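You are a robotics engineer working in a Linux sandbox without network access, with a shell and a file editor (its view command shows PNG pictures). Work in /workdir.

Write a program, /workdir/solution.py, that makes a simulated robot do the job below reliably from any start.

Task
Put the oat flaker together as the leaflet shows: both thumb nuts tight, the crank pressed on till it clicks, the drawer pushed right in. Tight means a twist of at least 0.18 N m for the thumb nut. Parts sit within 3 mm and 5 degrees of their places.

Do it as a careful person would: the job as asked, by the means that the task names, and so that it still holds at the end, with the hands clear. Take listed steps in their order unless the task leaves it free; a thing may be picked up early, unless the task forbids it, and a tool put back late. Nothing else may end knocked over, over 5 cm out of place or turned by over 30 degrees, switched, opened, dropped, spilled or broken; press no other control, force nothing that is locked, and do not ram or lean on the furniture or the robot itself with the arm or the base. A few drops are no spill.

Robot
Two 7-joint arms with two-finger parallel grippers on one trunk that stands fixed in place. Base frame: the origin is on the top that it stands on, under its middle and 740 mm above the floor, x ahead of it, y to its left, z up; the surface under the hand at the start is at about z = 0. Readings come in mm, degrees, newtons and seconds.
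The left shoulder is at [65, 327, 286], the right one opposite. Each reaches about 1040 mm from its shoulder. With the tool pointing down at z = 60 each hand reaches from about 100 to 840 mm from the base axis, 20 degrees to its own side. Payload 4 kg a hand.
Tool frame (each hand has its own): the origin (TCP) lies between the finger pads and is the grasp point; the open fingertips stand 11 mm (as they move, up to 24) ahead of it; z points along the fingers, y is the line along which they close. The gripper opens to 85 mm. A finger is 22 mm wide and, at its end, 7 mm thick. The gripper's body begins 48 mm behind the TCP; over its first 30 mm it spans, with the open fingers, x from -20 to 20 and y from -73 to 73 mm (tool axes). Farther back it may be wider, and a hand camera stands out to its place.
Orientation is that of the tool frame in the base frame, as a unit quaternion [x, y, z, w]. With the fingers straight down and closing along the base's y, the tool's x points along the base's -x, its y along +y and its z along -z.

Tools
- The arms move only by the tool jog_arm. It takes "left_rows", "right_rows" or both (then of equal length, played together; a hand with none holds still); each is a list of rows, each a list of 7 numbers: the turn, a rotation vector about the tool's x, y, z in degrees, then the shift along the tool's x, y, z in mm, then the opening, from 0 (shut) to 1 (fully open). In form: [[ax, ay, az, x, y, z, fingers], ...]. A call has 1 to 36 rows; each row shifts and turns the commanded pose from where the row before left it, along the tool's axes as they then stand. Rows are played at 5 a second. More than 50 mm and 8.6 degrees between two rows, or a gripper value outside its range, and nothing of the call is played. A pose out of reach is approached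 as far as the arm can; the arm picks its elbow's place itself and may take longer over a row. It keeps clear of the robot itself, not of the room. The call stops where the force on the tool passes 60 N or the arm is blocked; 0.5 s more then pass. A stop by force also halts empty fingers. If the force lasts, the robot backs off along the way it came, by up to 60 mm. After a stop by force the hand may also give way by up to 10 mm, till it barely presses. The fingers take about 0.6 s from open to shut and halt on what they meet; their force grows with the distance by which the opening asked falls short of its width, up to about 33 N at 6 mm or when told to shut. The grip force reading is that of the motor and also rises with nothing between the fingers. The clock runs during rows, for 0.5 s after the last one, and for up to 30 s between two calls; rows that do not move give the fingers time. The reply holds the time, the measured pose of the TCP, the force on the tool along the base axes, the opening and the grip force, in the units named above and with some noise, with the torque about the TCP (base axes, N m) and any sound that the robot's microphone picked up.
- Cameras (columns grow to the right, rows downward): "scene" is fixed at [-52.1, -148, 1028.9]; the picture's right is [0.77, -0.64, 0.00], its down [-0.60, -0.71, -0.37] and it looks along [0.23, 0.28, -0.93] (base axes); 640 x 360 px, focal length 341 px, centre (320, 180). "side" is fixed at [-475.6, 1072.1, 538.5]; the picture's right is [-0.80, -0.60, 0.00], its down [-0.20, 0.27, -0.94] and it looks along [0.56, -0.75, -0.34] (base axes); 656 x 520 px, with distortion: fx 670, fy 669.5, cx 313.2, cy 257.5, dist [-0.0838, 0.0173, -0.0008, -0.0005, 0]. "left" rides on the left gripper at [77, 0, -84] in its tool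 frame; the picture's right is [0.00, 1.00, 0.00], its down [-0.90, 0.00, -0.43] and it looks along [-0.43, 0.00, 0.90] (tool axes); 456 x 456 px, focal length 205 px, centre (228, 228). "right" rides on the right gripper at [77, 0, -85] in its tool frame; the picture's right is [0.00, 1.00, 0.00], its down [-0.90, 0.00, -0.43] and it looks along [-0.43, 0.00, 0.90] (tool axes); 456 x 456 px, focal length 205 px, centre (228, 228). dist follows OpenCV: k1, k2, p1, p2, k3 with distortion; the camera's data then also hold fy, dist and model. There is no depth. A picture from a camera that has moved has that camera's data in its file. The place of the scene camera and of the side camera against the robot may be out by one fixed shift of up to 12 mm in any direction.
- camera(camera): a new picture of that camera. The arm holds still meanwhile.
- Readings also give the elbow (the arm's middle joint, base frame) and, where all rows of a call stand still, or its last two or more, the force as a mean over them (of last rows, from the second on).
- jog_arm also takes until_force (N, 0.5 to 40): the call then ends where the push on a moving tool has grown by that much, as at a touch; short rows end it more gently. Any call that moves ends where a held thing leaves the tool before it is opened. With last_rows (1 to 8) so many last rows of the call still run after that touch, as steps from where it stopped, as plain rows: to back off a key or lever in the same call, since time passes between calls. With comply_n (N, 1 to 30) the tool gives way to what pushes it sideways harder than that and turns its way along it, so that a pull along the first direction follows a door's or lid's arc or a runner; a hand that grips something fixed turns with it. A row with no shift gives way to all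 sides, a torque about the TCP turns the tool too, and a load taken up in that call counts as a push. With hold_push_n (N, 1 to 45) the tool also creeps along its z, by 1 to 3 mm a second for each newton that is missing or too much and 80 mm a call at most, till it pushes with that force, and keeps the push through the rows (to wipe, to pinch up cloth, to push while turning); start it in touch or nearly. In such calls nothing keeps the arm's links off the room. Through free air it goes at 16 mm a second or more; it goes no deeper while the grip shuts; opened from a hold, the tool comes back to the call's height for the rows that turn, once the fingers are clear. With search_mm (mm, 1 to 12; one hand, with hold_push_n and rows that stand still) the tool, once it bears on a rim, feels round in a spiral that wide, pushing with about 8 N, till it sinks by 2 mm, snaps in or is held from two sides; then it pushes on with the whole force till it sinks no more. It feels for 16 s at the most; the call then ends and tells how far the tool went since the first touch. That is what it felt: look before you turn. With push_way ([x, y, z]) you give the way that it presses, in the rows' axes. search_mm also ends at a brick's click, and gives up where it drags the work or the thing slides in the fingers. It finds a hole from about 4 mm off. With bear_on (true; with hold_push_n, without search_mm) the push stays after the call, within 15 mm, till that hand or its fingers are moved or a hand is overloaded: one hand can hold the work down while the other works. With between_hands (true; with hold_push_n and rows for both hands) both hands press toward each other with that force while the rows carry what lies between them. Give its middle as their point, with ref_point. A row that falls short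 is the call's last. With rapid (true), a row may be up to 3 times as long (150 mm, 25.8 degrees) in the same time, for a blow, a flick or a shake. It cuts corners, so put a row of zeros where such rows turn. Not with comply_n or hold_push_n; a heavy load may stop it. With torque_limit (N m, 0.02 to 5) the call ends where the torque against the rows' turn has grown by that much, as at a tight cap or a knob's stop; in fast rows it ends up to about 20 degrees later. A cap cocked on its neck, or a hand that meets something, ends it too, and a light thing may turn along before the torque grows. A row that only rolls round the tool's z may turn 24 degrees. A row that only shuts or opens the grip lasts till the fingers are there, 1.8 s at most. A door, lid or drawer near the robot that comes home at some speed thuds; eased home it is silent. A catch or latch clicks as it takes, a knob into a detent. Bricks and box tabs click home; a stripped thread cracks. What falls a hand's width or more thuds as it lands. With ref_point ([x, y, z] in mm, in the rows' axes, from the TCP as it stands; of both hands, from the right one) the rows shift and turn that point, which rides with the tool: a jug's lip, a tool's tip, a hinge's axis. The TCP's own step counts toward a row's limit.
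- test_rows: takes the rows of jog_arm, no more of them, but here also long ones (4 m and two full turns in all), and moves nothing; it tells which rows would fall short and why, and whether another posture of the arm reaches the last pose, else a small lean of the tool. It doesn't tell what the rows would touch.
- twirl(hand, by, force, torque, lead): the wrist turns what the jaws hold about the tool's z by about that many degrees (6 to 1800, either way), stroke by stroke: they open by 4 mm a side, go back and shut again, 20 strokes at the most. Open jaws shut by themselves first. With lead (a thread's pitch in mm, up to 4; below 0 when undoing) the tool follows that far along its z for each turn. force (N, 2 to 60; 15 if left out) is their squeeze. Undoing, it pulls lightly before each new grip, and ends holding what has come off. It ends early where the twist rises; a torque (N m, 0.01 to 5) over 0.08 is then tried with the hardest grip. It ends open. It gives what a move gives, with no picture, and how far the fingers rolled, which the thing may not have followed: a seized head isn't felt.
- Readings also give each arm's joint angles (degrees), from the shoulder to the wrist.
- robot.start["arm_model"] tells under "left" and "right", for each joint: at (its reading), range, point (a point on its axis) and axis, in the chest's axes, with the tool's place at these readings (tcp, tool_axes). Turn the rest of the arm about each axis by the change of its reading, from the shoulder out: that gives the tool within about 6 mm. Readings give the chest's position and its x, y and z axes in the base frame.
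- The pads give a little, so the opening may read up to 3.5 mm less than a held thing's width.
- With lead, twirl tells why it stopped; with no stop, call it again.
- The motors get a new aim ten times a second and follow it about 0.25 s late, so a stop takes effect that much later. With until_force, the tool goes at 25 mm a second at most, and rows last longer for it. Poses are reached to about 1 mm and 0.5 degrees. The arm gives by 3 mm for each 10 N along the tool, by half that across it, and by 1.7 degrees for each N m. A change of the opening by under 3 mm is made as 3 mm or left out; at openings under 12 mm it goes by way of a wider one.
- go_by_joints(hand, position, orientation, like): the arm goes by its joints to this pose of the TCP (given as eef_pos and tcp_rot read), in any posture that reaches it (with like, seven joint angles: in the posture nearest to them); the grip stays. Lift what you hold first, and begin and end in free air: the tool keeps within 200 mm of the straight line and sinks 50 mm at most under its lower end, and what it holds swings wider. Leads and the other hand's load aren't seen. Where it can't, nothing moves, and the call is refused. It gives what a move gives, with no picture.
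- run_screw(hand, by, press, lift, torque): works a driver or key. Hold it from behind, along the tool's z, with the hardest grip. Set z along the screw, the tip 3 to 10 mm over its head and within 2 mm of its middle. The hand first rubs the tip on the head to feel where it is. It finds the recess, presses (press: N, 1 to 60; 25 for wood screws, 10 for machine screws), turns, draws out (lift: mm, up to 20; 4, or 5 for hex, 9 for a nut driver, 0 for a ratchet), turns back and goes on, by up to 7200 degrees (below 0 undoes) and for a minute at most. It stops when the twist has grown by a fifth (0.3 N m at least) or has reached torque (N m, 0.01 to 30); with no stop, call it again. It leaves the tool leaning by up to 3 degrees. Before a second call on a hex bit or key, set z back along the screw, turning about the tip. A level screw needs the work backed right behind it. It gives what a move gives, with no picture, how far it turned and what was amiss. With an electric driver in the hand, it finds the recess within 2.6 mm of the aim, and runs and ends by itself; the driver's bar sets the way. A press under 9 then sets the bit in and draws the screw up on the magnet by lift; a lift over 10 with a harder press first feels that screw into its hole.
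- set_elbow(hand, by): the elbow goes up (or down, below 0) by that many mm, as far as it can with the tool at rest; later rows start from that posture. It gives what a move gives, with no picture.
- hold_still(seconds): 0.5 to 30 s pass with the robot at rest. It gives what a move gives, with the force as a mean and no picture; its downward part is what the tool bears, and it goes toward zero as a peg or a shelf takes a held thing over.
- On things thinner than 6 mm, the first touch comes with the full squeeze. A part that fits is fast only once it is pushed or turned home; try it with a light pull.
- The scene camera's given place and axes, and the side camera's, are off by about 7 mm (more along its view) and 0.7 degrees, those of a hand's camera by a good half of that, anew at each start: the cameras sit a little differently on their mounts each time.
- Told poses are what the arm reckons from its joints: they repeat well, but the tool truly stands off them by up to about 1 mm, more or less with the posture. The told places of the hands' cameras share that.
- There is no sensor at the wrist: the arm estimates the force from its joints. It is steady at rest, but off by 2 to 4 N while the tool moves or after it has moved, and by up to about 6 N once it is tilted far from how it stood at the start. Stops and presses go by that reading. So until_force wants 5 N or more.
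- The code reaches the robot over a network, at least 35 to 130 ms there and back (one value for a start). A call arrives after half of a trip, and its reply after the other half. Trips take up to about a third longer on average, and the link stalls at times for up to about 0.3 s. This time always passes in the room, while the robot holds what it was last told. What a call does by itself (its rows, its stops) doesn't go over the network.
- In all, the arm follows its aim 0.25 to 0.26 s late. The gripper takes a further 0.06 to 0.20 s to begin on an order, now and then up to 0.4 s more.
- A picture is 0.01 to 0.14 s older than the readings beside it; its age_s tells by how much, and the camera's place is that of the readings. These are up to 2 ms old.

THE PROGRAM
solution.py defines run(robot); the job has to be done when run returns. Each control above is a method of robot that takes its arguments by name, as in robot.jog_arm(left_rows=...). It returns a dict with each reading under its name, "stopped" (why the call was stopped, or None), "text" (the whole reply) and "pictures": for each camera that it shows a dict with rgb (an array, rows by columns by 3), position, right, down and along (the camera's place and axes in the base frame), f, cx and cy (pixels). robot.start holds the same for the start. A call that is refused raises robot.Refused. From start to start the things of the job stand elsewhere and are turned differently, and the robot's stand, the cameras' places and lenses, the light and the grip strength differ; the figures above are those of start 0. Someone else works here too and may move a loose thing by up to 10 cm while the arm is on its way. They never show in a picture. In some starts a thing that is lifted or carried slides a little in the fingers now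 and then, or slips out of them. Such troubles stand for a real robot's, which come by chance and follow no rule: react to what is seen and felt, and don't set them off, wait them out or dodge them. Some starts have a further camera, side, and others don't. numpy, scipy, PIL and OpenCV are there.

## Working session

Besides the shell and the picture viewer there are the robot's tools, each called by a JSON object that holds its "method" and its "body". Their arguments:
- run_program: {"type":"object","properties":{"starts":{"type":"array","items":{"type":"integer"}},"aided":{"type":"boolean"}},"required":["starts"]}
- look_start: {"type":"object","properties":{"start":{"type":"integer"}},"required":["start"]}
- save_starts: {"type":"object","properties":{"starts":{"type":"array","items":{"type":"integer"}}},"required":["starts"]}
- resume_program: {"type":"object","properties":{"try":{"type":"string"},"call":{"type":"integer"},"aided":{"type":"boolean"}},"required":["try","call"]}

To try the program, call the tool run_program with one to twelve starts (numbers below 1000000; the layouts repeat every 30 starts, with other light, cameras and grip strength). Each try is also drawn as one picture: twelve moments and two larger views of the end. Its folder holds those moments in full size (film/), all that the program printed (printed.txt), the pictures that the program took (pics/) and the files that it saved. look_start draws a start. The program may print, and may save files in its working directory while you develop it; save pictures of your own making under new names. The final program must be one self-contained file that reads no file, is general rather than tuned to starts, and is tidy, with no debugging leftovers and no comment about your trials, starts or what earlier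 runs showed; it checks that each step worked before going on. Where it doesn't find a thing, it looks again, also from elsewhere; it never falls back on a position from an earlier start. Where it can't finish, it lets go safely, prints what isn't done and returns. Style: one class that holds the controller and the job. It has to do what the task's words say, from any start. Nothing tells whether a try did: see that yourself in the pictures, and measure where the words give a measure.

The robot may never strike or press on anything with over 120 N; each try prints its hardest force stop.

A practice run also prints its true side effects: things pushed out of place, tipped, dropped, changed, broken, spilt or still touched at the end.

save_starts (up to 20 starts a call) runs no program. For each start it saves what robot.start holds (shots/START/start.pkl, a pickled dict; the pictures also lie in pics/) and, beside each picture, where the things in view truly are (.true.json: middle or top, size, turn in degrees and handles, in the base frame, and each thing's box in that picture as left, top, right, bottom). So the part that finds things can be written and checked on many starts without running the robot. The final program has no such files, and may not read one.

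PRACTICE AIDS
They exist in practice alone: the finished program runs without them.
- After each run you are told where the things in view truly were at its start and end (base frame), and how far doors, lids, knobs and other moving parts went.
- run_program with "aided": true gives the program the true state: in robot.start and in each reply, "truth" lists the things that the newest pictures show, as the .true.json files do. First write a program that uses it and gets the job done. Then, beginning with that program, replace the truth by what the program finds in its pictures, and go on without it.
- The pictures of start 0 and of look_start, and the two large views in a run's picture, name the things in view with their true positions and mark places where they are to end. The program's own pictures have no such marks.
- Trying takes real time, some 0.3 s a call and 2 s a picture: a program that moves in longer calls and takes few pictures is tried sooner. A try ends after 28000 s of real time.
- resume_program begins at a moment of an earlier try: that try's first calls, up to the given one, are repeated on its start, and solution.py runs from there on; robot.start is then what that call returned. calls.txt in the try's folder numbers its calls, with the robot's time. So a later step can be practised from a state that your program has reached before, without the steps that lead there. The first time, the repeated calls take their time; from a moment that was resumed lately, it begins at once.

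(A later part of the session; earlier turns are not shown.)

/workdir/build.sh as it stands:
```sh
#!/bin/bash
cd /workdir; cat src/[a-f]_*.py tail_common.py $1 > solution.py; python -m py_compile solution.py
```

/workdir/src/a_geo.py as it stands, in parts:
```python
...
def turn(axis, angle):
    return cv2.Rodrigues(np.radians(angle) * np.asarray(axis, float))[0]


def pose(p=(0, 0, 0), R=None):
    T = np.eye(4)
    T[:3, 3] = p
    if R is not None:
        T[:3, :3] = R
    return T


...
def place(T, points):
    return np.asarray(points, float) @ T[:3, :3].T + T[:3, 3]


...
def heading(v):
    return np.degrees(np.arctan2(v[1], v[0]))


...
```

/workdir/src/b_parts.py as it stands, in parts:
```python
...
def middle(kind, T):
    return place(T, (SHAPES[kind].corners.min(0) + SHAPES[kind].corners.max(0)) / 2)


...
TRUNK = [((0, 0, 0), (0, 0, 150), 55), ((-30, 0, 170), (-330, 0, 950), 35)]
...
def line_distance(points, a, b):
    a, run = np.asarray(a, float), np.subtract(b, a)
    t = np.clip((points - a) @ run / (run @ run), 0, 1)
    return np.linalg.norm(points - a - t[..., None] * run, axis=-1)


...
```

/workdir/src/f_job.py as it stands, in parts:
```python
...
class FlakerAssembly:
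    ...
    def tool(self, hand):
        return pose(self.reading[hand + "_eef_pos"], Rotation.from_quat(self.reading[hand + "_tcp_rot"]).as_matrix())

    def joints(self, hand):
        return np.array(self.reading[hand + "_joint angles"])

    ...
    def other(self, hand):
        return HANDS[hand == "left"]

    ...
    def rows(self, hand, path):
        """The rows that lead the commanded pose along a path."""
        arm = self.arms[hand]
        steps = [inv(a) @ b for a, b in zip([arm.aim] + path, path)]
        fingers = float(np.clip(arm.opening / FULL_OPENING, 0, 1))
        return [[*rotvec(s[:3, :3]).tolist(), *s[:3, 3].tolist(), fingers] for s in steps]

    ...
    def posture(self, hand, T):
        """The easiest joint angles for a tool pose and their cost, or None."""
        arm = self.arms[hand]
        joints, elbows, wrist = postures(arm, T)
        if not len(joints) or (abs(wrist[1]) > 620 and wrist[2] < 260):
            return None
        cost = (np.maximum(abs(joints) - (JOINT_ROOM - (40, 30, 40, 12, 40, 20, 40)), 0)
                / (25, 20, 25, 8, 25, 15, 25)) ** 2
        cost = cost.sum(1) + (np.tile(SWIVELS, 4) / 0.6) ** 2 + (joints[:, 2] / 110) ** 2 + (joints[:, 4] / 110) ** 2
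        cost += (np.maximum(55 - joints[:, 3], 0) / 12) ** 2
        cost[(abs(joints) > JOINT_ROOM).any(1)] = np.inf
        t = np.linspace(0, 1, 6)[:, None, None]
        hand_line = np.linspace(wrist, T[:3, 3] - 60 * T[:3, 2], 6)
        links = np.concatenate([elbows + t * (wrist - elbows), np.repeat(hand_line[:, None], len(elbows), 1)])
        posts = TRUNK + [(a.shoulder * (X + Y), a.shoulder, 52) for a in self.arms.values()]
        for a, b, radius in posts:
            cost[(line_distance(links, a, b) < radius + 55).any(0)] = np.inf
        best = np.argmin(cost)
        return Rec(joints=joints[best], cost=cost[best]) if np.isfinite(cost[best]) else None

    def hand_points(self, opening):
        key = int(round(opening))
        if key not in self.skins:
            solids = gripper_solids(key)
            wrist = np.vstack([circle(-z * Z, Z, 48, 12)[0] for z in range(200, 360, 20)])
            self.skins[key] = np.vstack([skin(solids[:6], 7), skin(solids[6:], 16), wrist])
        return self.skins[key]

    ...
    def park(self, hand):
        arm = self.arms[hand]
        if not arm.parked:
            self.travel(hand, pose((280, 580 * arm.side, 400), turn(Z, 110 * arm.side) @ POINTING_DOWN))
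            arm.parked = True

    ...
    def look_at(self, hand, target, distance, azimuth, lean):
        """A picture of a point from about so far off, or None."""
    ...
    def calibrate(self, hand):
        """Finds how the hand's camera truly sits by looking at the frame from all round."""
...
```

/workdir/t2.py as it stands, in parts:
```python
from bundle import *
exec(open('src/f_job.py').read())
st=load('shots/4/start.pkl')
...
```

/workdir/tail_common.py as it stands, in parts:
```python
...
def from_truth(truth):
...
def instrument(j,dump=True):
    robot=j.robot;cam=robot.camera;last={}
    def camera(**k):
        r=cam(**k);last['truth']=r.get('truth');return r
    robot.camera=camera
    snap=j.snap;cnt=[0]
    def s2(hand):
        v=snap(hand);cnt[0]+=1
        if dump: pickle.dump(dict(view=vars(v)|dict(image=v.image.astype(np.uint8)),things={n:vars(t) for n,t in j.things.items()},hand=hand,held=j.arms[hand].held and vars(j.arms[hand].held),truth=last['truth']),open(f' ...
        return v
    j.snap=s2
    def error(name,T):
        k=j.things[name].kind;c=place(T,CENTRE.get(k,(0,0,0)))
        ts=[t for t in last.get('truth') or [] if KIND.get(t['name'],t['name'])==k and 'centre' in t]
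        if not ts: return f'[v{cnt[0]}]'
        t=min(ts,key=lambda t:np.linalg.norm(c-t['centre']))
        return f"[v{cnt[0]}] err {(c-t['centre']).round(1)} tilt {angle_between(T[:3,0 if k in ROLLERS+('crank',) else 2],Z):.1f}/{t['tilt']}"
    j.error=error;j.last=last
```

{"method": "run_program", "body": {"starts": [0], "aided": true}}

```text
start 0: the program crashed; ended at 270 s after 158 calls; force stops 0; side effects: none; picture: runs/015_start0/film.png
truly, at the start (base frame, mm): oat flaker frame middle [305.0, 166.0, 78.0], turned -93.0 degrees; short roller middle [282.0, 444.0, 28.0], turned 7.0 degrees; long roller middle [224.0, 422.0, 28.0], turned 7.0 degrees; bearing block middle [170.0, 311.0, 23.0], turned -108.0 degrees; bearing block middle [243.0, 20.0, 15.0], turned -47.0 degrees; roller cover middle [163.0, 418.0, 21.0], turned -83.0 degrees; oat hopper middle [409.0, -3.0, 39.0], turned -139.0 degrees; oat drawer middle [194.0, -264.0, 31.0], turned 173.0 degrees; thumb nut middle [202.0, -154.0, 17.0], turned -97.0 degrees; thumb nut middle [261.0, -161.0, 17.0], turned -97.0 degrees; flaker crank middle [294.0, -279.0, 19.0], turned -102.0 degrees; oat flaker leaflet middle [523.0, 330.0, 133.0], turned -82.0 degrees; hopper board middle [253.0, -236.0, 9.0], turned -97.0 degrees; roller board middle [228.0, 391.0, 16.0], turned -83.0 degrees
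truly, at the end (base frame, mm): oat flaker frame middle [305.0, 166.0, 78.0], turned -93.0 degrees; short roller middle [343.0, 165.0, 100.0], turned -3.0 degrees; long roller middle [306.0, 151.0, 100.0], turned -3.0 degrees; bearing block middle [170.0, 311.0, 23.0], turned -108.0 degrees; bearing block middle [243.0, 20.0, 15.0], turned -47.0 degrees; roller cover middle [162.0, 418.0, 21.0], turned -83.0 degrees; oat hopper middle [409.0, -3.0, 39.0], turned -139.0 degrees; oat drawer middle [194.0, -264.0, 31.0], turned 173.0 degrees; thumb nut middle [202.0, -154.0, 17.0], turned -97.0 degrees; thumb nut middle [261.0, -161.0, 17.0], turned -97.0 degrees; flaker crank middle [294.0, -279.0, 19.0], turned -102.0 degrees; roller board middle [228.0, 391.0, 16.0], turned -83.0 degrees; arepa press middle [322.0, 931.0, 180.0], turned -89.0 degrees; dish cloth middle [83.0, 897.0, 162.0], its own corners [[4.0, 964.0, 161.0], [5.0, 961.0, 163.0], [156.0, 964.0, 162.0], [155.0, 965.0, 161.0]], 52% lying open
lt 88.3/90
  frame [0.3  0.47 0.58 0.04 0.18 0.05] 0.68 449
  held [-0.37  0.02 -0.15 -0.   -0.28 -0.  ] 0.6 142 [v28] err [ 0.1 -0.5 -1.8] tilt 89.8/92
  frame [ 0.19 -0.   -0.23  0.01 -0.09 -0.11] 0.66 442
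  insert left 0.0 off [ 0.38 -0.14  0.03  0.01 -0.17  0.05] [ 0.6 -0.7 -3.2] True []
  frame [-0.22  0.12  0.4  -0.04  0.05 -0.01] 0.68 735
  lying short roller [-0.18  1.12  0.16  0.26 -0.01  0.07] 0.67 130 [v29] err [0.1 0.3 0.4] tilt 90.3/90
== plan long roller left cost 2.4 lean -10 z [ 0.21  0.16 -0.96]
  ODD POSTURE [-63.8  55.5 -87.3 126.8  46.1  88.6  31.9] [-12.31  19.31   0.   128.32  14.62  56.29  86.72]
  gbj left False [-63.8  55.5 -87.3 126.8  46.1  88.6  31.9] [-12.31  19.31   0.   128.32  14.62  56.29  86.72]
  lying long roller [-0.69 -0.88  0.17 -0.39 -0.05  0.13] 0.61 498 [v31] err [-0.6 -1.1  0.3] tilt 89.6/90
picked long roller left lean -10 width 35.6 33.4 [-16.6  34.7  -4.9 132.8  23.5  38.1  75.4]
  held [-1.33  0.39  1.67  0.01  0.29  0.08] 0.55 200 [v32] err [-0.1  0.2 -0.3] tilt 89.7/90
  frame [ 0.49 -0.09 -1.   -0.04 -0.24 -0.02] 0.67 421
  held [ 0.61 -0.42 -0.34 -0.02 -0.18 -0.1 ] 0.49 198 [v33] err [-0.6  0.5 -0.6] tilt 90.3/91
  frame [ 0.45 -0.56  0.57  0.01 -0.06 -0.05] 0.68 408
  insert left 15.8 off [ 0.03 -0.08 15.8  -0.18  0.31  0.18] [-0.1  0.7 -2.6] False []
  frame [-0.19  0.   -0.08 -0.06 -0.18  0.11] 0.65 652
  lying long roller [-0.24 -0.59  0.21 -0.21  0.01 -0.36] 0.63 179 [v34] err [-0.9 -0.4 -0. ] tilt 89.8/90
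== plan left block right cost 2.8 lean 0 z [ 0. -0. -1.]
  gbj right False [-54.3   2.7  -5.8  86.7   0.2  90.6 118.4] [ 80.26  55.17  -0.    48.76  -0.    76.07 -98.26]
TROUBLE the way down is out of reach
== plan left block right cost 2.8 lean 0 z [ 0. -0. -1.]
  gbj right False [ 79.6  35.3  -0.9  43.5   0.3 101.3 -98.2] [ 80.26  55.17  -0.    48.76  -0.    76.07 -98.26]
TROUBLE the way down is out of reach
== plan left block right cost 2.8 lean 0 z [ 0. -0. -1.]
  gbj right False [ 79.6  35.3  -0.9  43.5   0.3 101.3 -98.2] [ 80.26  55.17  -0.    48.76  -0.    76.07 -98.26]
TROUBLE the way down is out of reach
Traceback (most recent call last):
  File "solution.py", line 1342, in run
    hand,variant=attempt(j,s)
    ^^^^^^^^^^^^
TypeError: cannot unpack non-iterable NoneType object
```

```bash
cd /workdir && tail -12 runs/015_start0/calls.txt | cut -c1-400; ls runs/015_start0 | head -50
```

```text
147 259.9 s test_rows
148 262.0 s hold_still
149 263.2 s jog_arm
150 264.0 s jog_arm
151 264.1 s camera
152 264.4 s test_rows
153 265.2 s go_by_joints
154 265.4 s test_rows
155 267.4 s hold_still
156 268.7 s jog_arm
157 269.5 s jog_arm
158 269.6 s camera
calls.txt
film
film.png
mounts.pkl
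pics
printed.txt
solution.py
truth.pkl
v001.pkl
v002.pkl
v003.pkl
v004.pkl
v005.pkl
v006.pkl
v007.pkl
v008.pkl
v009.pkl
v010.pkl
v011.pkl
v012.pkl
v013.pkl
v014.pkl
v015.pkl
v016.pkl
v017.pkl
v018.pkl
v019.pkl
v020.pkl
v021.pkl
v022.pkl
v023.pkl
v024.pkl
v025.pkl
v026.pkl
v027.pkl
v028.pkl
v029.pkl
v030.pkl
v031.pkl
v032.pkl
v033.pkl
v034.pkl
v035.pkl
v036.pkl
v037.pkl
```

View /workdir/runs/015_start0/film.png

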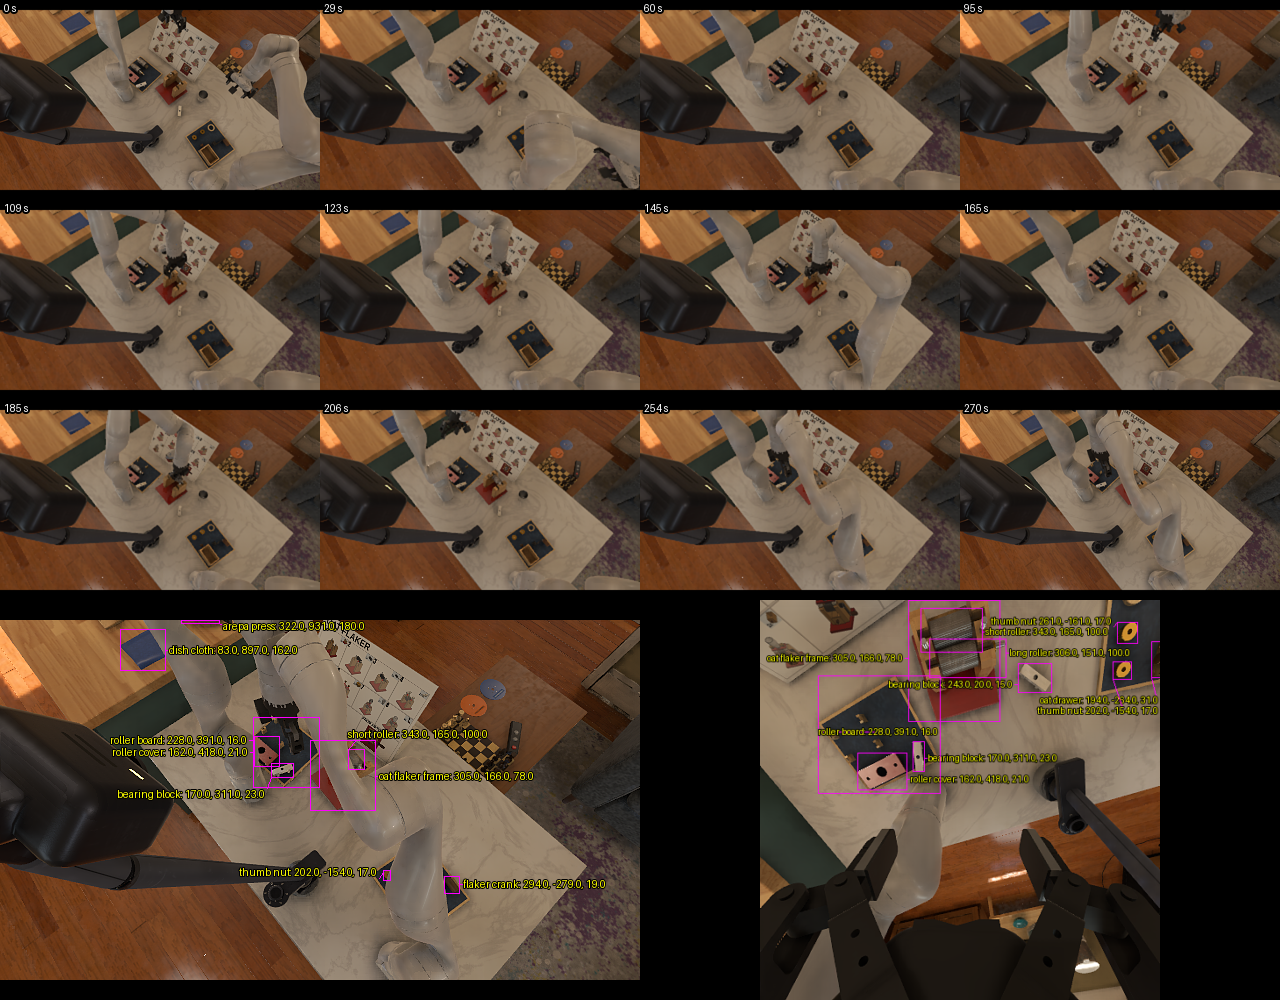

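```bash
cd /workdir && cat > tmp/tail_q.py <<'E'
def run(robot):
    j=FlakerAssembly(robot); j.things=from_truth(robot.start.get('truth') or [])
    import pickle
    h='right'
    print(j.tool(h),j.joints(h),j.joints('left'),robot.start['left_elbow'])
    def q(T):
        r=robot.test_rows(right_rows=j.rows(h,[T]))['text'];print(T[:3,3],heading(T[:3,0]),r[:500])
    A=j.tool(h)
    for z in (250,120,30):
        for x in (170,190,210):
            q(pose((x,311,z),A[:3,:3]))
    for x in (150,170,190,210):
        q(pose((x,311,30),turn(Z,180)@A[:3,:3]))
E
./build.sh tmp/tail_q.py
```

```text
(no output)
```

{"method": "resume_program", "body": {"try": "015_start0", "call": 153, "aided": true}}

```text
start 0: the program ran to its end; ended at 267 s after 13 calls; force stops 0; side effects: none; picture: runs/016_start0/film.png
truly, at the start (base frame, mm): oat flaker frame middle [305.0, 166.0, 78.0], turned -93.0 degrees; short roller middle [282.0, 444.0, 28.0], turned 7.0 degrees; long roller middle [224.0, 422.0, 28.0], turned 7.0 degrees; bearing block middle [170.0, 311.0, 23.0], turned -108.0 degrees; bearing block middle [243.0, 20.0, 15.0], turned -47.0 degrees; roller cover middle [163.0, 418.0, 21.0], turned -83.0 degrees; oat hopper middle [409.0, -3.0, 39.0], turned -139.0 degrees; oat drawer middle [194.0, -264.0, 31.0], turned 173.0 degrees; thumb nut middle [202.0, -154.0, 17.0], turned -97.0 degrees; thumb nut middle [261.0, -161.0, 17.0], turned -97.0 degrees; flaker crank middle [294.0, -279.0, 19.0], turned -102.0 degrees; oat flaker leaflet middle [523.0, 330.0, 133.0], turned -82.0 degrees; hopper board middle [253.0, -236.0, 9.0], turned -97.0 degrees; roller board middle [228.0, 391.0, 16.0], turned -83.0 degrees
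truly, at the end (base frame, mm): oat flaker frame middle [305.0, 166.0, 78.0], turned -93.0 degrees; short roller middle [343.0, 165.0, 100.0], turned -3.0 degrees; long roller middle [306.0, 151.0, 100.0], turned -3.0 degrees; bearing block middle [170.0, 311.0, 23.0], turned -108.0 degrees; bearing block middle [243.0, 20.0, 15.0], turned -47.0 degrees; roller cover middle [162.0, 418.0, 21.0], turned -83.0 degrees; oat hopper middle [409.0, -3.0, 39.0], turned -139.0 degrees; oat drawer middle [194.0, -264.0, 31.0], turned 173.0 degrees; thumb nut middle [202.0, -154.0, 17.0], turned -97.0 degrees; thumb nut middle [261.0, -161.0, 17.0], turned -97.0 degrees; flaker crank middle [294.0, -279.0, 19.0], turned -102.0 degrees; roller board middle [228.0, 391.0, 16.0], turned -83.0 degrees; arepa press middle [322.0, 931.0, 180.0], turned -89.0 degrees; dish cloth middle [83.0, 897.0, 162.0], its own corners [[4.0, 964.0, 161.0], [5.0, 961.0, 163.0], [156.0, 964.0, 162.0], [155.0, 965.0, 161.0]], 52% lying open
[[  0.95  -0.31  -0.   153.6 ]
 [ -0.31  -0.95  -0.   212.7 ]
 [ -0.     0.    -1.   380.2 ]
 [  0.     0.     0.     1.  ]] [ 79.6  35.3  -0.9  43.5   0.3 101.3 -98.2] [-15.5   1.8  35.   87.9  -1.1  90.4 120.4] [74.1, 341.2, 706.0]
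[170. 311. 250.] -17.9456890868452 every row is in reach
[190. 311. 250.] -17.9456890868452 every row is in reach
[210. 311. 250.] -17.9456890868452 every row is in reach
[170. 311. 120.] -17.9456890868452 right hand would fall short: row 1 (row 1: the arm would meet the other arm; short by 87.0 mm and 0.0 degrees; another posture of the arm reaches the last pose)
[190. 311. 120.] -17.9456890868452 every row is in reach
[210. 311. 120.] -17.9456890868452 every row is in reach
[170. 311.  30.] -17.9456890868452 every row is in reach
[190. 311.  30.] -17.9456890868452 every row is in reach
[210. 311.  30.] -17.9456890868452 every row is in reach
[150. 311.  30.] 162.0543109131548 right hand would fall short: row 1 (row 1: the arm would meet the other arm; short by 268.0 mm and 133.0 degrees; no clear posture reaches the last pose from here; it does with the tool turned by [9.0, 29.0, 0.0] degrees about the base axes)
[170. 311.  30.] 162.0543109131548 right hand would fall short: row 1 (row 1: the arm would meet the other arm; short by 263.0 mm and 130.0 degrees; no clear posture reaches the last pose from here; it does with the tool turned by [9.0, 29.0, 0.0] degrees about the base axes)
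[190. 311.  30.] 162.0543109131548 right hand would fall short: row 1 (row 1: the arm would meet the other arm; short by 256.0 mm and 126.0 degrees; no clear posture reaches the last pose from here; it does with the tool turned by [5.0, 14.0, 0.0] degrees about the base axes)
[210. 311.  30.] 162.0543109131548 right hand would fall short: row 1 (row 1: the arm would meet the other arm; short by 240.0 mm and 117.0 degrees; no clear posture reaches the last pose from here; it does with the tool turned by [5.0, 14.0, 0.0] degrees about the base axes)
```

```bash
cd /workdir && python - <<'E'
import re
p='src/f_job.py';s=open(p).read()
old=s[s.index("        hand_line = np.linspace(wrist"):s.index("        best = np.argmin(cost)")]
new='''        hand_points = np.vstack([np.linspace(wrist, T[:3, 3] - 50 * T[:3, 2], 6), place(T, (50, 0, -95))])
        links = np.concatenate([elbows + t * (wrist - elbows), np.repeat(hand_points[:, None], len(elbows), 1)])
        posts = TRUNK + [(a.shoulder * (X + Y), a.shoulder, 55) for a in self.arms.values()]
        spare = np.min([line_distance(links, a, b).min(0) - width for a, b, width in posts], 0) - 57
        cost += np.where(spare > 0, (np.maximum(25 - spare, 0) / 12) ** 2, np.inf)
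'''
s=s.replace(old,new)
open(p,'w').write(s)
E
./build.sh tail_aided.py
```

```text
(no output)
```

{"method": "run_program", "body": {"starts": [0], "aided": true}}

```text
start 0: the program ran to its end; ended at 388 s after 226 calls; force stops 0; side effects: none; picture: runs/017_start0/film.png
truly, at the start (base frame, mm): oat flaker frame middle [305.0, 166.0, 78.0], turned -93.0 degrees; short roller middle [282.0, 444.0, 28.0], turned 7.0 degrees; long roller middle [224.0, 422.0, 28.0], turned 7.0 degrees; bearing block middle [170.0, 311.0, 23.0], turned -108.0 degrees; bearing block middle [243.0, 20.0, 15.0], turned -47.0 degrees; roller cover middle [163.0, 418.0, 21.0], turned -83.0 degrees; oat hopper middle [409.0, -3.0, 39.0], turned -139.0 degrees; oat drawer middle [194.0, -264.0, 31.0], turned 173.0 degrees; thumb nut middle [202.0, -154.0, 17.0], turned -97.0 degrees; thumb nut middle [261.0, -161.0, 17.0], turned -97.0 degrees; flaker crank middle [294.0, -279.0, 19.0], turned -102.0 degrees; oat flaker leaflet middle [523.0, 330.0, 133.0], turned -82.0 degrees; hopper board middle [253.0, -236.0, 9.0], turned -97.0 degrees; roller board middle [228.0, 391.0, 16.0], turned -83.0 degrees
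truly, at the end (base frame, mm): oat flaker frame middle [305.0, 166.0, 78.0], turned -93.0 degrees; short roller middle [344.0, 163.0, 100.0], turned -3.0 degrees; long roller middle [306.0, 151.0, 100.0], turned -3.0 degrees; bearing block middle [328.0, 206.0, 119.0], turned -93.0 degrees; bearing block middle [323.0, 122.0, 119.0], turned -93.0 degrees; roller cover middle [325.0, 164.0, 137.0], turned -92.0 degrees; oat hopper middle [409.0, -3.0, 39.0], turned -139.0 degrees; oat drawer middle [194.0, -264.0, 31.0], turned 173.0 degrees; thumb nut middle [305.0, 213.0, 154.0], turned 12.0 degrees; thumb nut middle [261.0, -161.0, 17.0], turned -97.0 degrees; flaker crank middle [294.0, -279.0, 19.0], turned -102.0 degrees; oat flaker leaflet middle [523.0, 330.0, 133.0], turned -82.0 degrees; roller board middle [228.0, 391.0, 16.0], turned -83.0 degrees
6 261
  held [-0.31 -0.14 -0.09 -0.1   0.07  0.13] 0.79 218 [v48] err [-0.6 -1.2 -0. ] tilt 0.2/0
  frame [ 0.19  0.04  0.3   0.02 -0.04 -0.05] 0.79 236
  insert left -0.3 off [-0.54 -0.46 -0.29 -0.24  0.13 -0.01] [-1.6  1.6  1.4] True []
  frame [-0.54 -0.22 -0.12 -0.05  0.08  0.19] 0.76 378
  lying cover [-0.22  0.56  0.01 -0.48 -0.12 -0.1 ] 0.78 254 [v49] err [-0.8 -0.9 -0.1] tilt 0.5/0
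== plan left nut left cost 1.6 lean 0 z [-0.  0. -1.]
  lying left nut [-0.43  0.35 -1.17 -0.32  0.11  6.  ] 0.66 300 [v51] err [-0.4  0.4 -1.2] tilt 0.3/0
picked left nut left lean 0 width 26.7 32.7 [ 66.8  45.7 -10.6  93.7  11.   41.5 -60.6]
  held [-3.12 -0.04  3.85 -0.01 -2.72 -0.  ] 0.7 87 [v52] err [-1.9 -2.9 -4.7] tilt 2.6/0
  frame [-0.27  0.43 -0.3   0.17  0.01 -0.13] 0.76 354
  held [ 0.16  0.12 -0.28 -0.03 -0.17 -0.  ] 0.71 87 [v53] err [-0.9 -2.3 -4.1] tilt 0.2/3
  frame [ 0.11  0.08  0.13  0.01 -0.01  0.08] 0.79 320
  insert left 12.0 off [ 0.51 -0.21 11.97 -0.26  0.18 -0.22] [-0.7 -0.1 -0.9] True []
  at [327.6 207.3 184.7] [ 39.9   8.2  14.6 123.4   0.6  49.1 -91.6]
the grip shut on nothing  [327.9 208.  183.4] [ 27.5   8.7   0.4 123.    3.6  49.2 -15.2] 376.9
the jaws are shut, and hold nothing  [327.9 208.  183.4] [ 27.5   8.7   0.4 123.    3.6  49.2 -15.2] 379.0
the jaws are shut, and hold nothing  [327.9 208.  183.4] [ 27.5   8.7   0.4 123.    3.6  49.2 -15.2] 381.1
the jaws are shut, and hold nothing  [327.9 208.  183.4] [ 27.5   8.7   0.4 123.    3.6  49.2 -15.2] 383.2
clock: 383.2
left_eef_pos: [327.9, 208.0, 183.4]
left_tcp_rot: [0.992, -0.123, 0.001, -0.025]
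left_force: [-1.4, 0.0, -1.7]
left_mean force: [-1.45, -0.12, -1.71]
left_ft_torque: [-0.15, -0.28, 0.2]
left_grip_width: 0.0
left_grasp_force: 25.9
left_joint angles: [27.5, 8.7, 0.4, 123.0, 3.6, 49.2, -15.2]
left_elbow: [119.0, 305.0, 702.0]
right_eef_pos: [279.9, -580.1, 399.6]
right_tcp_rot: [0.82, 0.573, 0.0, 0.0]
right_force: [-0.5, 0.0, 0.1]
right_mean force: [-0.55, -0.12, 0.17]
right_ft_torque: [0.04, -0.12, -0.03]
right_grip_width: 85.3
right_grasp_force: 0.0
right_joint angles: [-53.2, 2.7, -4.6, 86.8, 0.2, 90.6, 118.6]
right_elbow: [67.0, -349.0, 706.0]
chest position: [-0.1, -0.1, 285.8]
chest axes: [[1.0, 0.0, 0.0], [0.0, 1.0, 0.0], [0.0, 0.0, 1.0]]
fingers rolled: 0.0
strokes: 0
stopped: the jaws are shut, and hold nothing
  frame [ 0.57 -0.07 -0.08 -0.16 -0.22  0.02] 0.68 344
  lying left nut [-5.93 -1.77  0.01  0.03 -0.02 -3.  ] 0.22 149 [v54] err [15.6 -7.9 -5.6] tilt 0.2/90
```

```bash
cd /workdir && cat runs/017_start0/printed.txt | sed -n 1,60p | cut -c1-170; python ov.py tmp/a.png 3 3 c=148,150,308,310 runs/017_start0/v05{1,2,3}.pkl;  python ov.py tmp/b.png 3 3 c=148,150,308,310 raw runs/017_start0/v05{1,2,3}.pkl; python -c "
from PIL import Image
a,b=Image.open('tmp/a.png'),Image.open('tmp/b.png');c=Image.new('RGB',(a.width,a.height*2));c.paste(a,(0,0));c.paste(b,(0,a.height));c.save('tmp/a.png')"
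```

```text
  gbj left False [120.4 -33.7  83.2  91.4  33.5  92.6 143.2] [-48.65   2.57   0.    86.82   0.    90.61 118.65]
  gbj right False [  7.  -28.8  -8.8 108.3   5.   66.7 163.2] [-104.82  -20.4   -59.19  111.43  -17.45   80.28 -149.54]
  gbj right False [-102.3  -16.3  -59.8  110.2  -13.9   79.  -153.4] [19.79 19.1  -0.   81.65 -0.48 79.08 70.3 ]
  gbj left False [  9.  -28.6  -8.2 108.2   6.3  67.  162. ] [-104.89  -20.4   -59.22  111.42  -17.46   80.28 -149.5 ]
  gbj left False [-101.9  -15.8  -59.6  110.   -13.7   79.  -153.8] [19.76 19.09  0.   81.67 -0.48 79.08 70.33]
left camera [-1.3   0.56 -0.48 -0.05 -0.01 -0.28] frame [324.81 164.82  -0.07] 0.645365241862136 6
right camera [ 1.06  0.97 -3.94 -0.09 -0.06  0.01] frame [323.98 164.76  -0.25] 0.6037038014679277 6
== plan short roller left cost 0.7 lean 0 z [-0.  0. -1.]
  ODD POSTURE [-106.3   36.8 -108.1   85.2   35.8  104.8   74.5] [-48.63   2.55   0.    86.84  -0.    90.6  118.63]
  gbj right False [-106.3   36.8 -108.1   85.2   35.8  104.8   74.5] [-48.63   2.55   0.    86.84  -0.    90.6  118.63]
  lying short roller [-0.8  -0.3  -0.07 -0.07 -0.01  0.05] 0.68 384 [v26] err [-0.8 -0.3 -0.1] tilt 89.9/90
picked short roller left lean 0 width 35.6 31.6 [-36.8  33.  -18.2 130.7  24.3  31.9 -98.9]
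  held [-0.12 -0.37  0.25  0.01  0.97  0.46] 0.66 139 [v27] err [-0.1  0.4 -0.1] tilt 90.8/90
  frame [-0.01  0.38  0.5   0.08  0.12  0.01] 0.69 443
  held [ 0.61  0.13 -0.74  0.    0.36  0.01] 0.6 135 [v28] err [0.1 0.8 0.1] tilt 90.5/89
  frame [ 0.35 -0.08 -0.24 -0.   -0.01  0.  ] 0.66 429
  insert left 1.1 off [ 0.13 -0.58  1.08 -0.06  0.08 -0.03] [-1.  -0.6 -4.4] True []
  frame [-0.41 -0.26 -0.01 -0.04  0.12 -0.01] 0.68 731
  lying short roller [ 0.07 -1.29 -0.08  0.49 -0.02  0.39] 0.61 140 [v29] err [-1.  -0.6 -0.2] tilt 90.5/90
== plan long roller left cost 2.4 lean -10 z [ 0.21  0.16 -0.96]
  ODD POSTURE [-63.6  49.6 -81.4 126.8  44.2  82.9  37.7] [-12.31  19.31   0.   128.32  14.62  56.29  86.72]
  gbj left False [-63.6  49.6 -81.4 126.8  44.2  82.9  37.7] [-12.31  19.31   0.   128.32  14.62  56.29  86.72]
  lying long roller [-0.21 -0.52  0.56 -0.55 -0.07  0.21] 0.64 498 [v31] err [-0.1 -0.7  0.7] tilt 89.4/90
picked long roller left lean -10 width 35.6 33.4 [-17.8  34.8  -6.3 132.5  24.5  38.8  74.1]
  held [-0.66  0.26  1.33  0.   -0.13  0.  ] 0.55 202 [v32] err [-0.5  0.1 -0.1] tilt 90.0/90
  frame [ 1.03  0.1  -0.32 -0.09 -0.3  -0.01] 0.65 428
  held [ 0.19 -0.16 -0.02  0.   -0.13  0.  ] 0.5 200 [v33] err [-0.3  0.8 -1.1] tilt 90.0/90
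  frame [ 0.44 -0.04  0.03  0.   -0.12 -0.03] 0.66 416
  insert left 16.4 off [ 0.21  0.24 16.35 -0.2   0.17  0.06] [-0.7  0.7 -3. ] False []
  frame [ 0.09 -0.09  0.27 -0.04 -0.15  0.05] 0.66 672
  lying long roller [ 0.01 -1.06  0.23 -0.27  0.02 -0.34] 0.62 180 [v34] err [-0.3 -0.7  0.2] tilt 89.7/90
== plan left block left cost 3.8 lean -30 z [-0.5   0.03 -0.87]
  lying left block [ 1.19 -0.14  1.44 -0.7  -0.24  0.33] 0.79 298 [v36] err [ 1.2 -0.2  1.1] tilt 0.7/0
picked left block left lean -30 width 18.1 33.0 [  6.5  34.3  -9.6 138.6   9.7  37.7  -7.4]
  held [-2.51 -0.2   3.03  0.05 -1.1  -0.24] 0.81 93 [v37] err [-1.3 -0.2 -0.1] tilt 0.9/1
  frame [-1.59  0.36  0.47  0.1   0.28 -0.11] 0.64 574
  held [ 0.87 -0.07 -0.1  -0.12  0.05  0.21] 0.79 94 [v38] err [-0.9 -0.1 -0.4] tilt 0.3/1
  frame [ 0.47  0.12 -0.54  0.03  0.13 -0.03] 0.68 549
  insert left -0.0 off [-0.62  0.   -0.04 -0.15  0.28  0.05] [-0.9  0.6 -0.6] True []
  frame [-0.25 -0.23 -0.01  0.03  0.05  0.07] 0.68 535
  lying left block [ 1.76 -0.13  0.82  0.46 -1.15 -0.38] 0.7 132 [v39] err [ 0.6 -0.3  0.8] tilt 1.1/0
== plan right block left cost 0.4 lean 0 z [-0.  0. -1.]
  lying right block [ 0.34  0.31  0.61  0.78 -0.13 -0.43] 0.83 274 [v41] err [0.3 0.4 0.3] tilt 0.8/0
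picked right block left lean 0 width 18.1 32.5 [ 63.3  33.1   4.7 122.1  -4.5  25.4 -97.7]
  held [-0.29 -0.04 -0.07  0.   -0.28  0.25] 0.8 88 [v42] err [-0.1  0.5 -0.2] tilt 0.4/1
  frame [ 0.35  0.03  0.03 -0.07 -0.2  -0.  ] 0.71 402
  held [-0.18 -0.26  0.23 -0.07 -0.22  0.11] 0.75 90 [v43] err [-0.   0.3  0. ] tilt 0.4/0
  frame [ 0.32  0.26 -0.05 -0.02 -0.02  0.05] 0.71 386
  insert left 3.3 off [-0.1  -0.5   3.28  0.1   0.06 -0.07] [-0.3 -1.1  0.5] True []
  frame [-0.24 -0.06 -0.    0.08  0.03  0.04] 0.69 391
  lying right block [ 1.03  0.17  1.5   3.34 -1.83 -0.06] 0.84 184 [v44] err [0.5 1.5 1.3] tilt 3.9/0
== plan cover left cost 5.1 lean -30 z [-0.03 -0.5  -0.87]
  gbj left False [ 40.3  11.4   2.3 116.5  -0.1  51.5 -35. ] [-71.39  21.41   0.   138.49 -16.68  48.83 -11.38]
  lying cover [-0.71  0.02  0.01 -0.19  0.03  0.14] 0.91 534 [v46] err [0.3 0.  0. ] tilt 0.2/0
picked cover left lean -30 width 51.9 32.5 [-52.1  39.9  27.  142.2 -43.1  40.5  23.3]
  held [-0.6   0.1   0.73  0.2  -0.18 -0.09] 0.79 217 [v47] err [-0.2 -0.9 -0.5] tilt 0.3/0
  frame [ 0.02 -0.48 -0.12 -0.05  0.05 -0.14] 0.76 261
  held [-0.31 -0.14 -0.09 -0.1   0.07  0.13] 0.79 218 [v48] err [-0.6 -1.2 -0. ] tilt 0.2/0
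  frame [ 0.19  0.04  0.3   0.02 -0.04 -0.05] 0.79 236
  insert left -0.3 off [-0.54 -0.46 -0.29 -0.24  0.13 -0.01] [-1.6  1.6  1.4] True []
```

View /workdir/tmp/a.png

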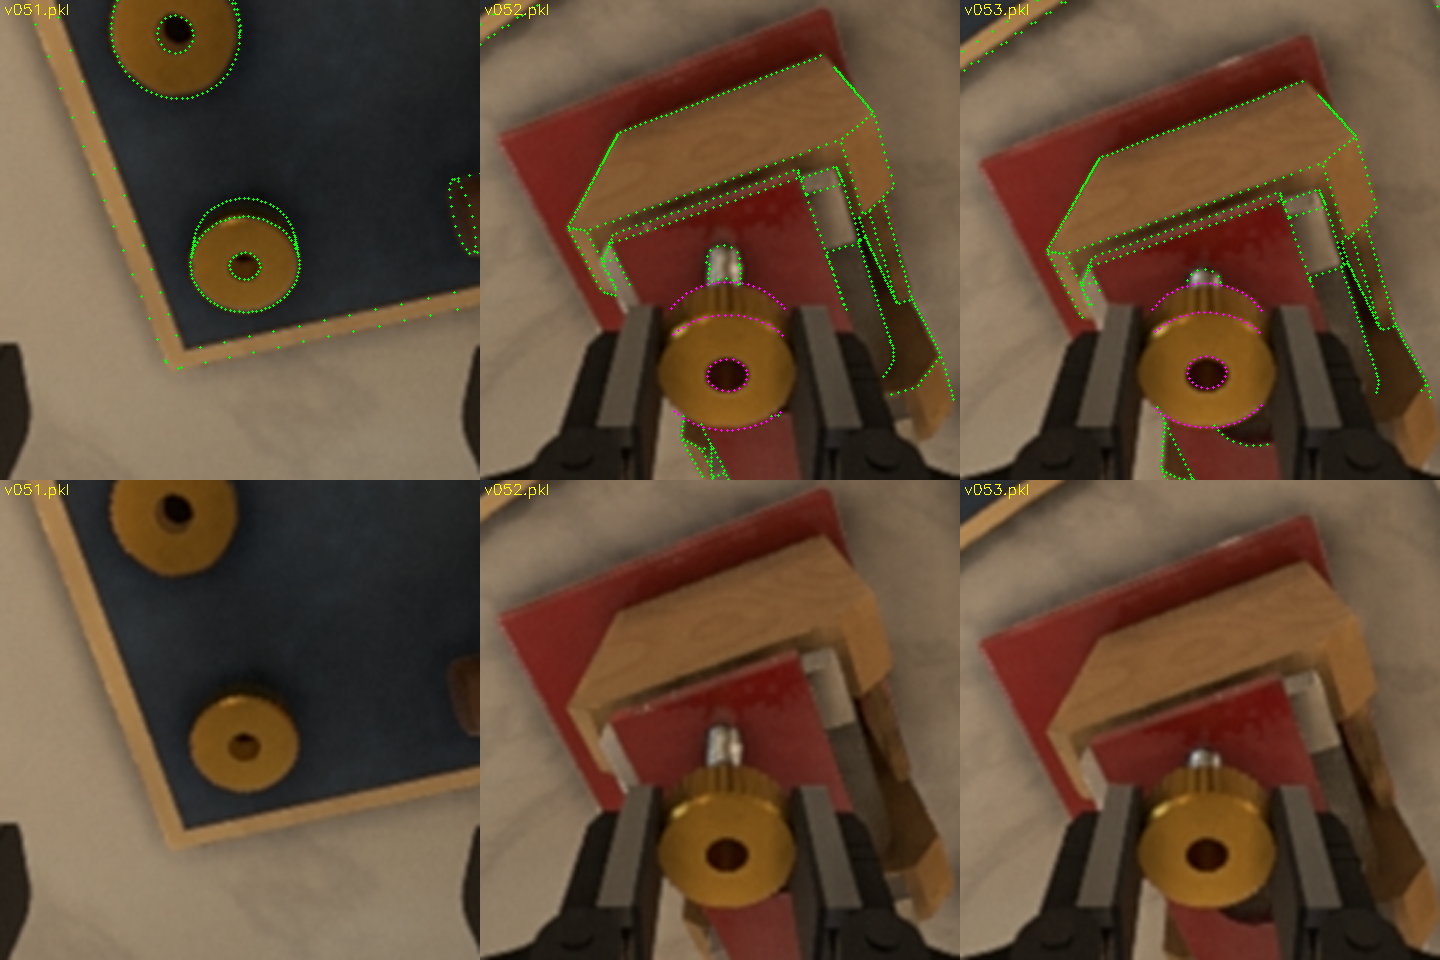

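```bash
cd /workdir && python ov.py tmp/a.png 2 5 c=158,130,298,270 raw runs/017_start0/v05{4,0}.pkl; ls runs/017_start0/film; grep -n "" runs/017_start0/calls.txt | sed -n 196,226p
```

```text
00_0s.png
01_43s.png
02_60s.png
03_103s.png
04_124s.png
05_147s.png
06_175s.png
07_209s.png
08_249s.png
09_294s.png
10_328s.png
11_388s.png
196:196 321.4 s jog_arm
197:197 324.7 s jog_arm
198:198 326.1 s jog_arm
199:199 327.7 s jog_arm
200:200 329.3 s jog_arm
201:201 329.4 s camera
202:202 330.6 s test_rows
203:203 334.8 s jog_arm
204:204 334.9 s camera
205:205 335.9 s jog_arm
206:206 336.0 s camera
207:207 337.3 s jog_arm
208:208 339.7 s jog_arm
209:209 341.3 s jog_arm
210:210 342.5 s jog_arm
211:211 342.9 s test_rows
212:212 348.1 s jog_arm
213:213 348.2 s camera
214:214 349.4 s jog_arm
215:215 349.5 s camera
216:216 350.8 s jog_arm
217:217 351.6 s jog_arm
218:218 353.4 s jog_arm
219:219 376.9 s twirl
220:220 379.0 s twirl
221:221 381.1 s twirl
222:222 383.2 s twirl
223:223 384.8 s jog_arm
224:224 386.4 s jog_arm
225:225 388.2 s jog_arm
226:226 388.3 s camera
```

View /workdir/tmp/a.png

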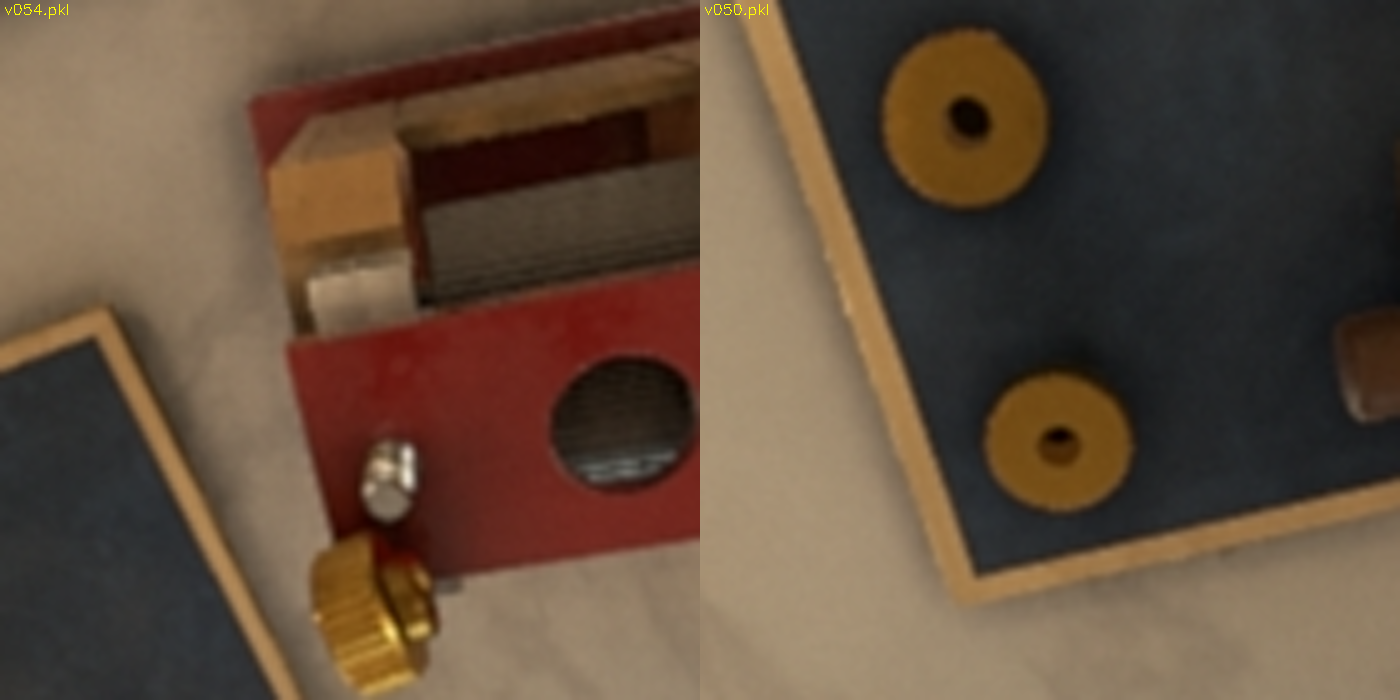

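```bash
cd /workdir
cat > tmp/tail_close.py <<'E'
def run(robot):
    j=prepare0(robot)
    for h in('left','right'): j.calibrate(h)
    pickle.dump({h:a.mount for h,a in j.arms.items()},open('mounts.pkl','wb'))
    idx={}
    for name,hand,dist in (('left nut','right',115),('right nut','right',115),('hopper','right',150),('crank','right',140),('drawer','right',170),('hopper','left',150),('left nut','left',115)):
        j.park(j.other(hand));t=j.things[name];n=[]
        for az,lean in ((10,55),(50,25),(90,60),(140,40),(185,55),(240,30),(280,55)):
            try:
                v=j.look_at(hand,middle(t.kind,t.pose),dist,j.arms[hand].side*az,lean)
            except Trouble as e: print('T',e);v=None
            if v: n.append(j.cnt[0])
        idx[name,hand]=n
    print(idx);pickle.dump(idx,open('idx.pkl','wb'))
def prepare0(robot):
    j=FlakerAssembly(robot); j.things=from_truth(robot.start['truth']); instrument(j)
    pickle.dump(robot.start['truth'],open('truth.pkl','wb'));return j
E
sed -i 's/    j.error=error;j.last=last/    j.error=error;j.last=last;j.cnt=cnt/' tail_common.py; ./build.sh tmp/tail_close.py
```

```text
(no output)
```

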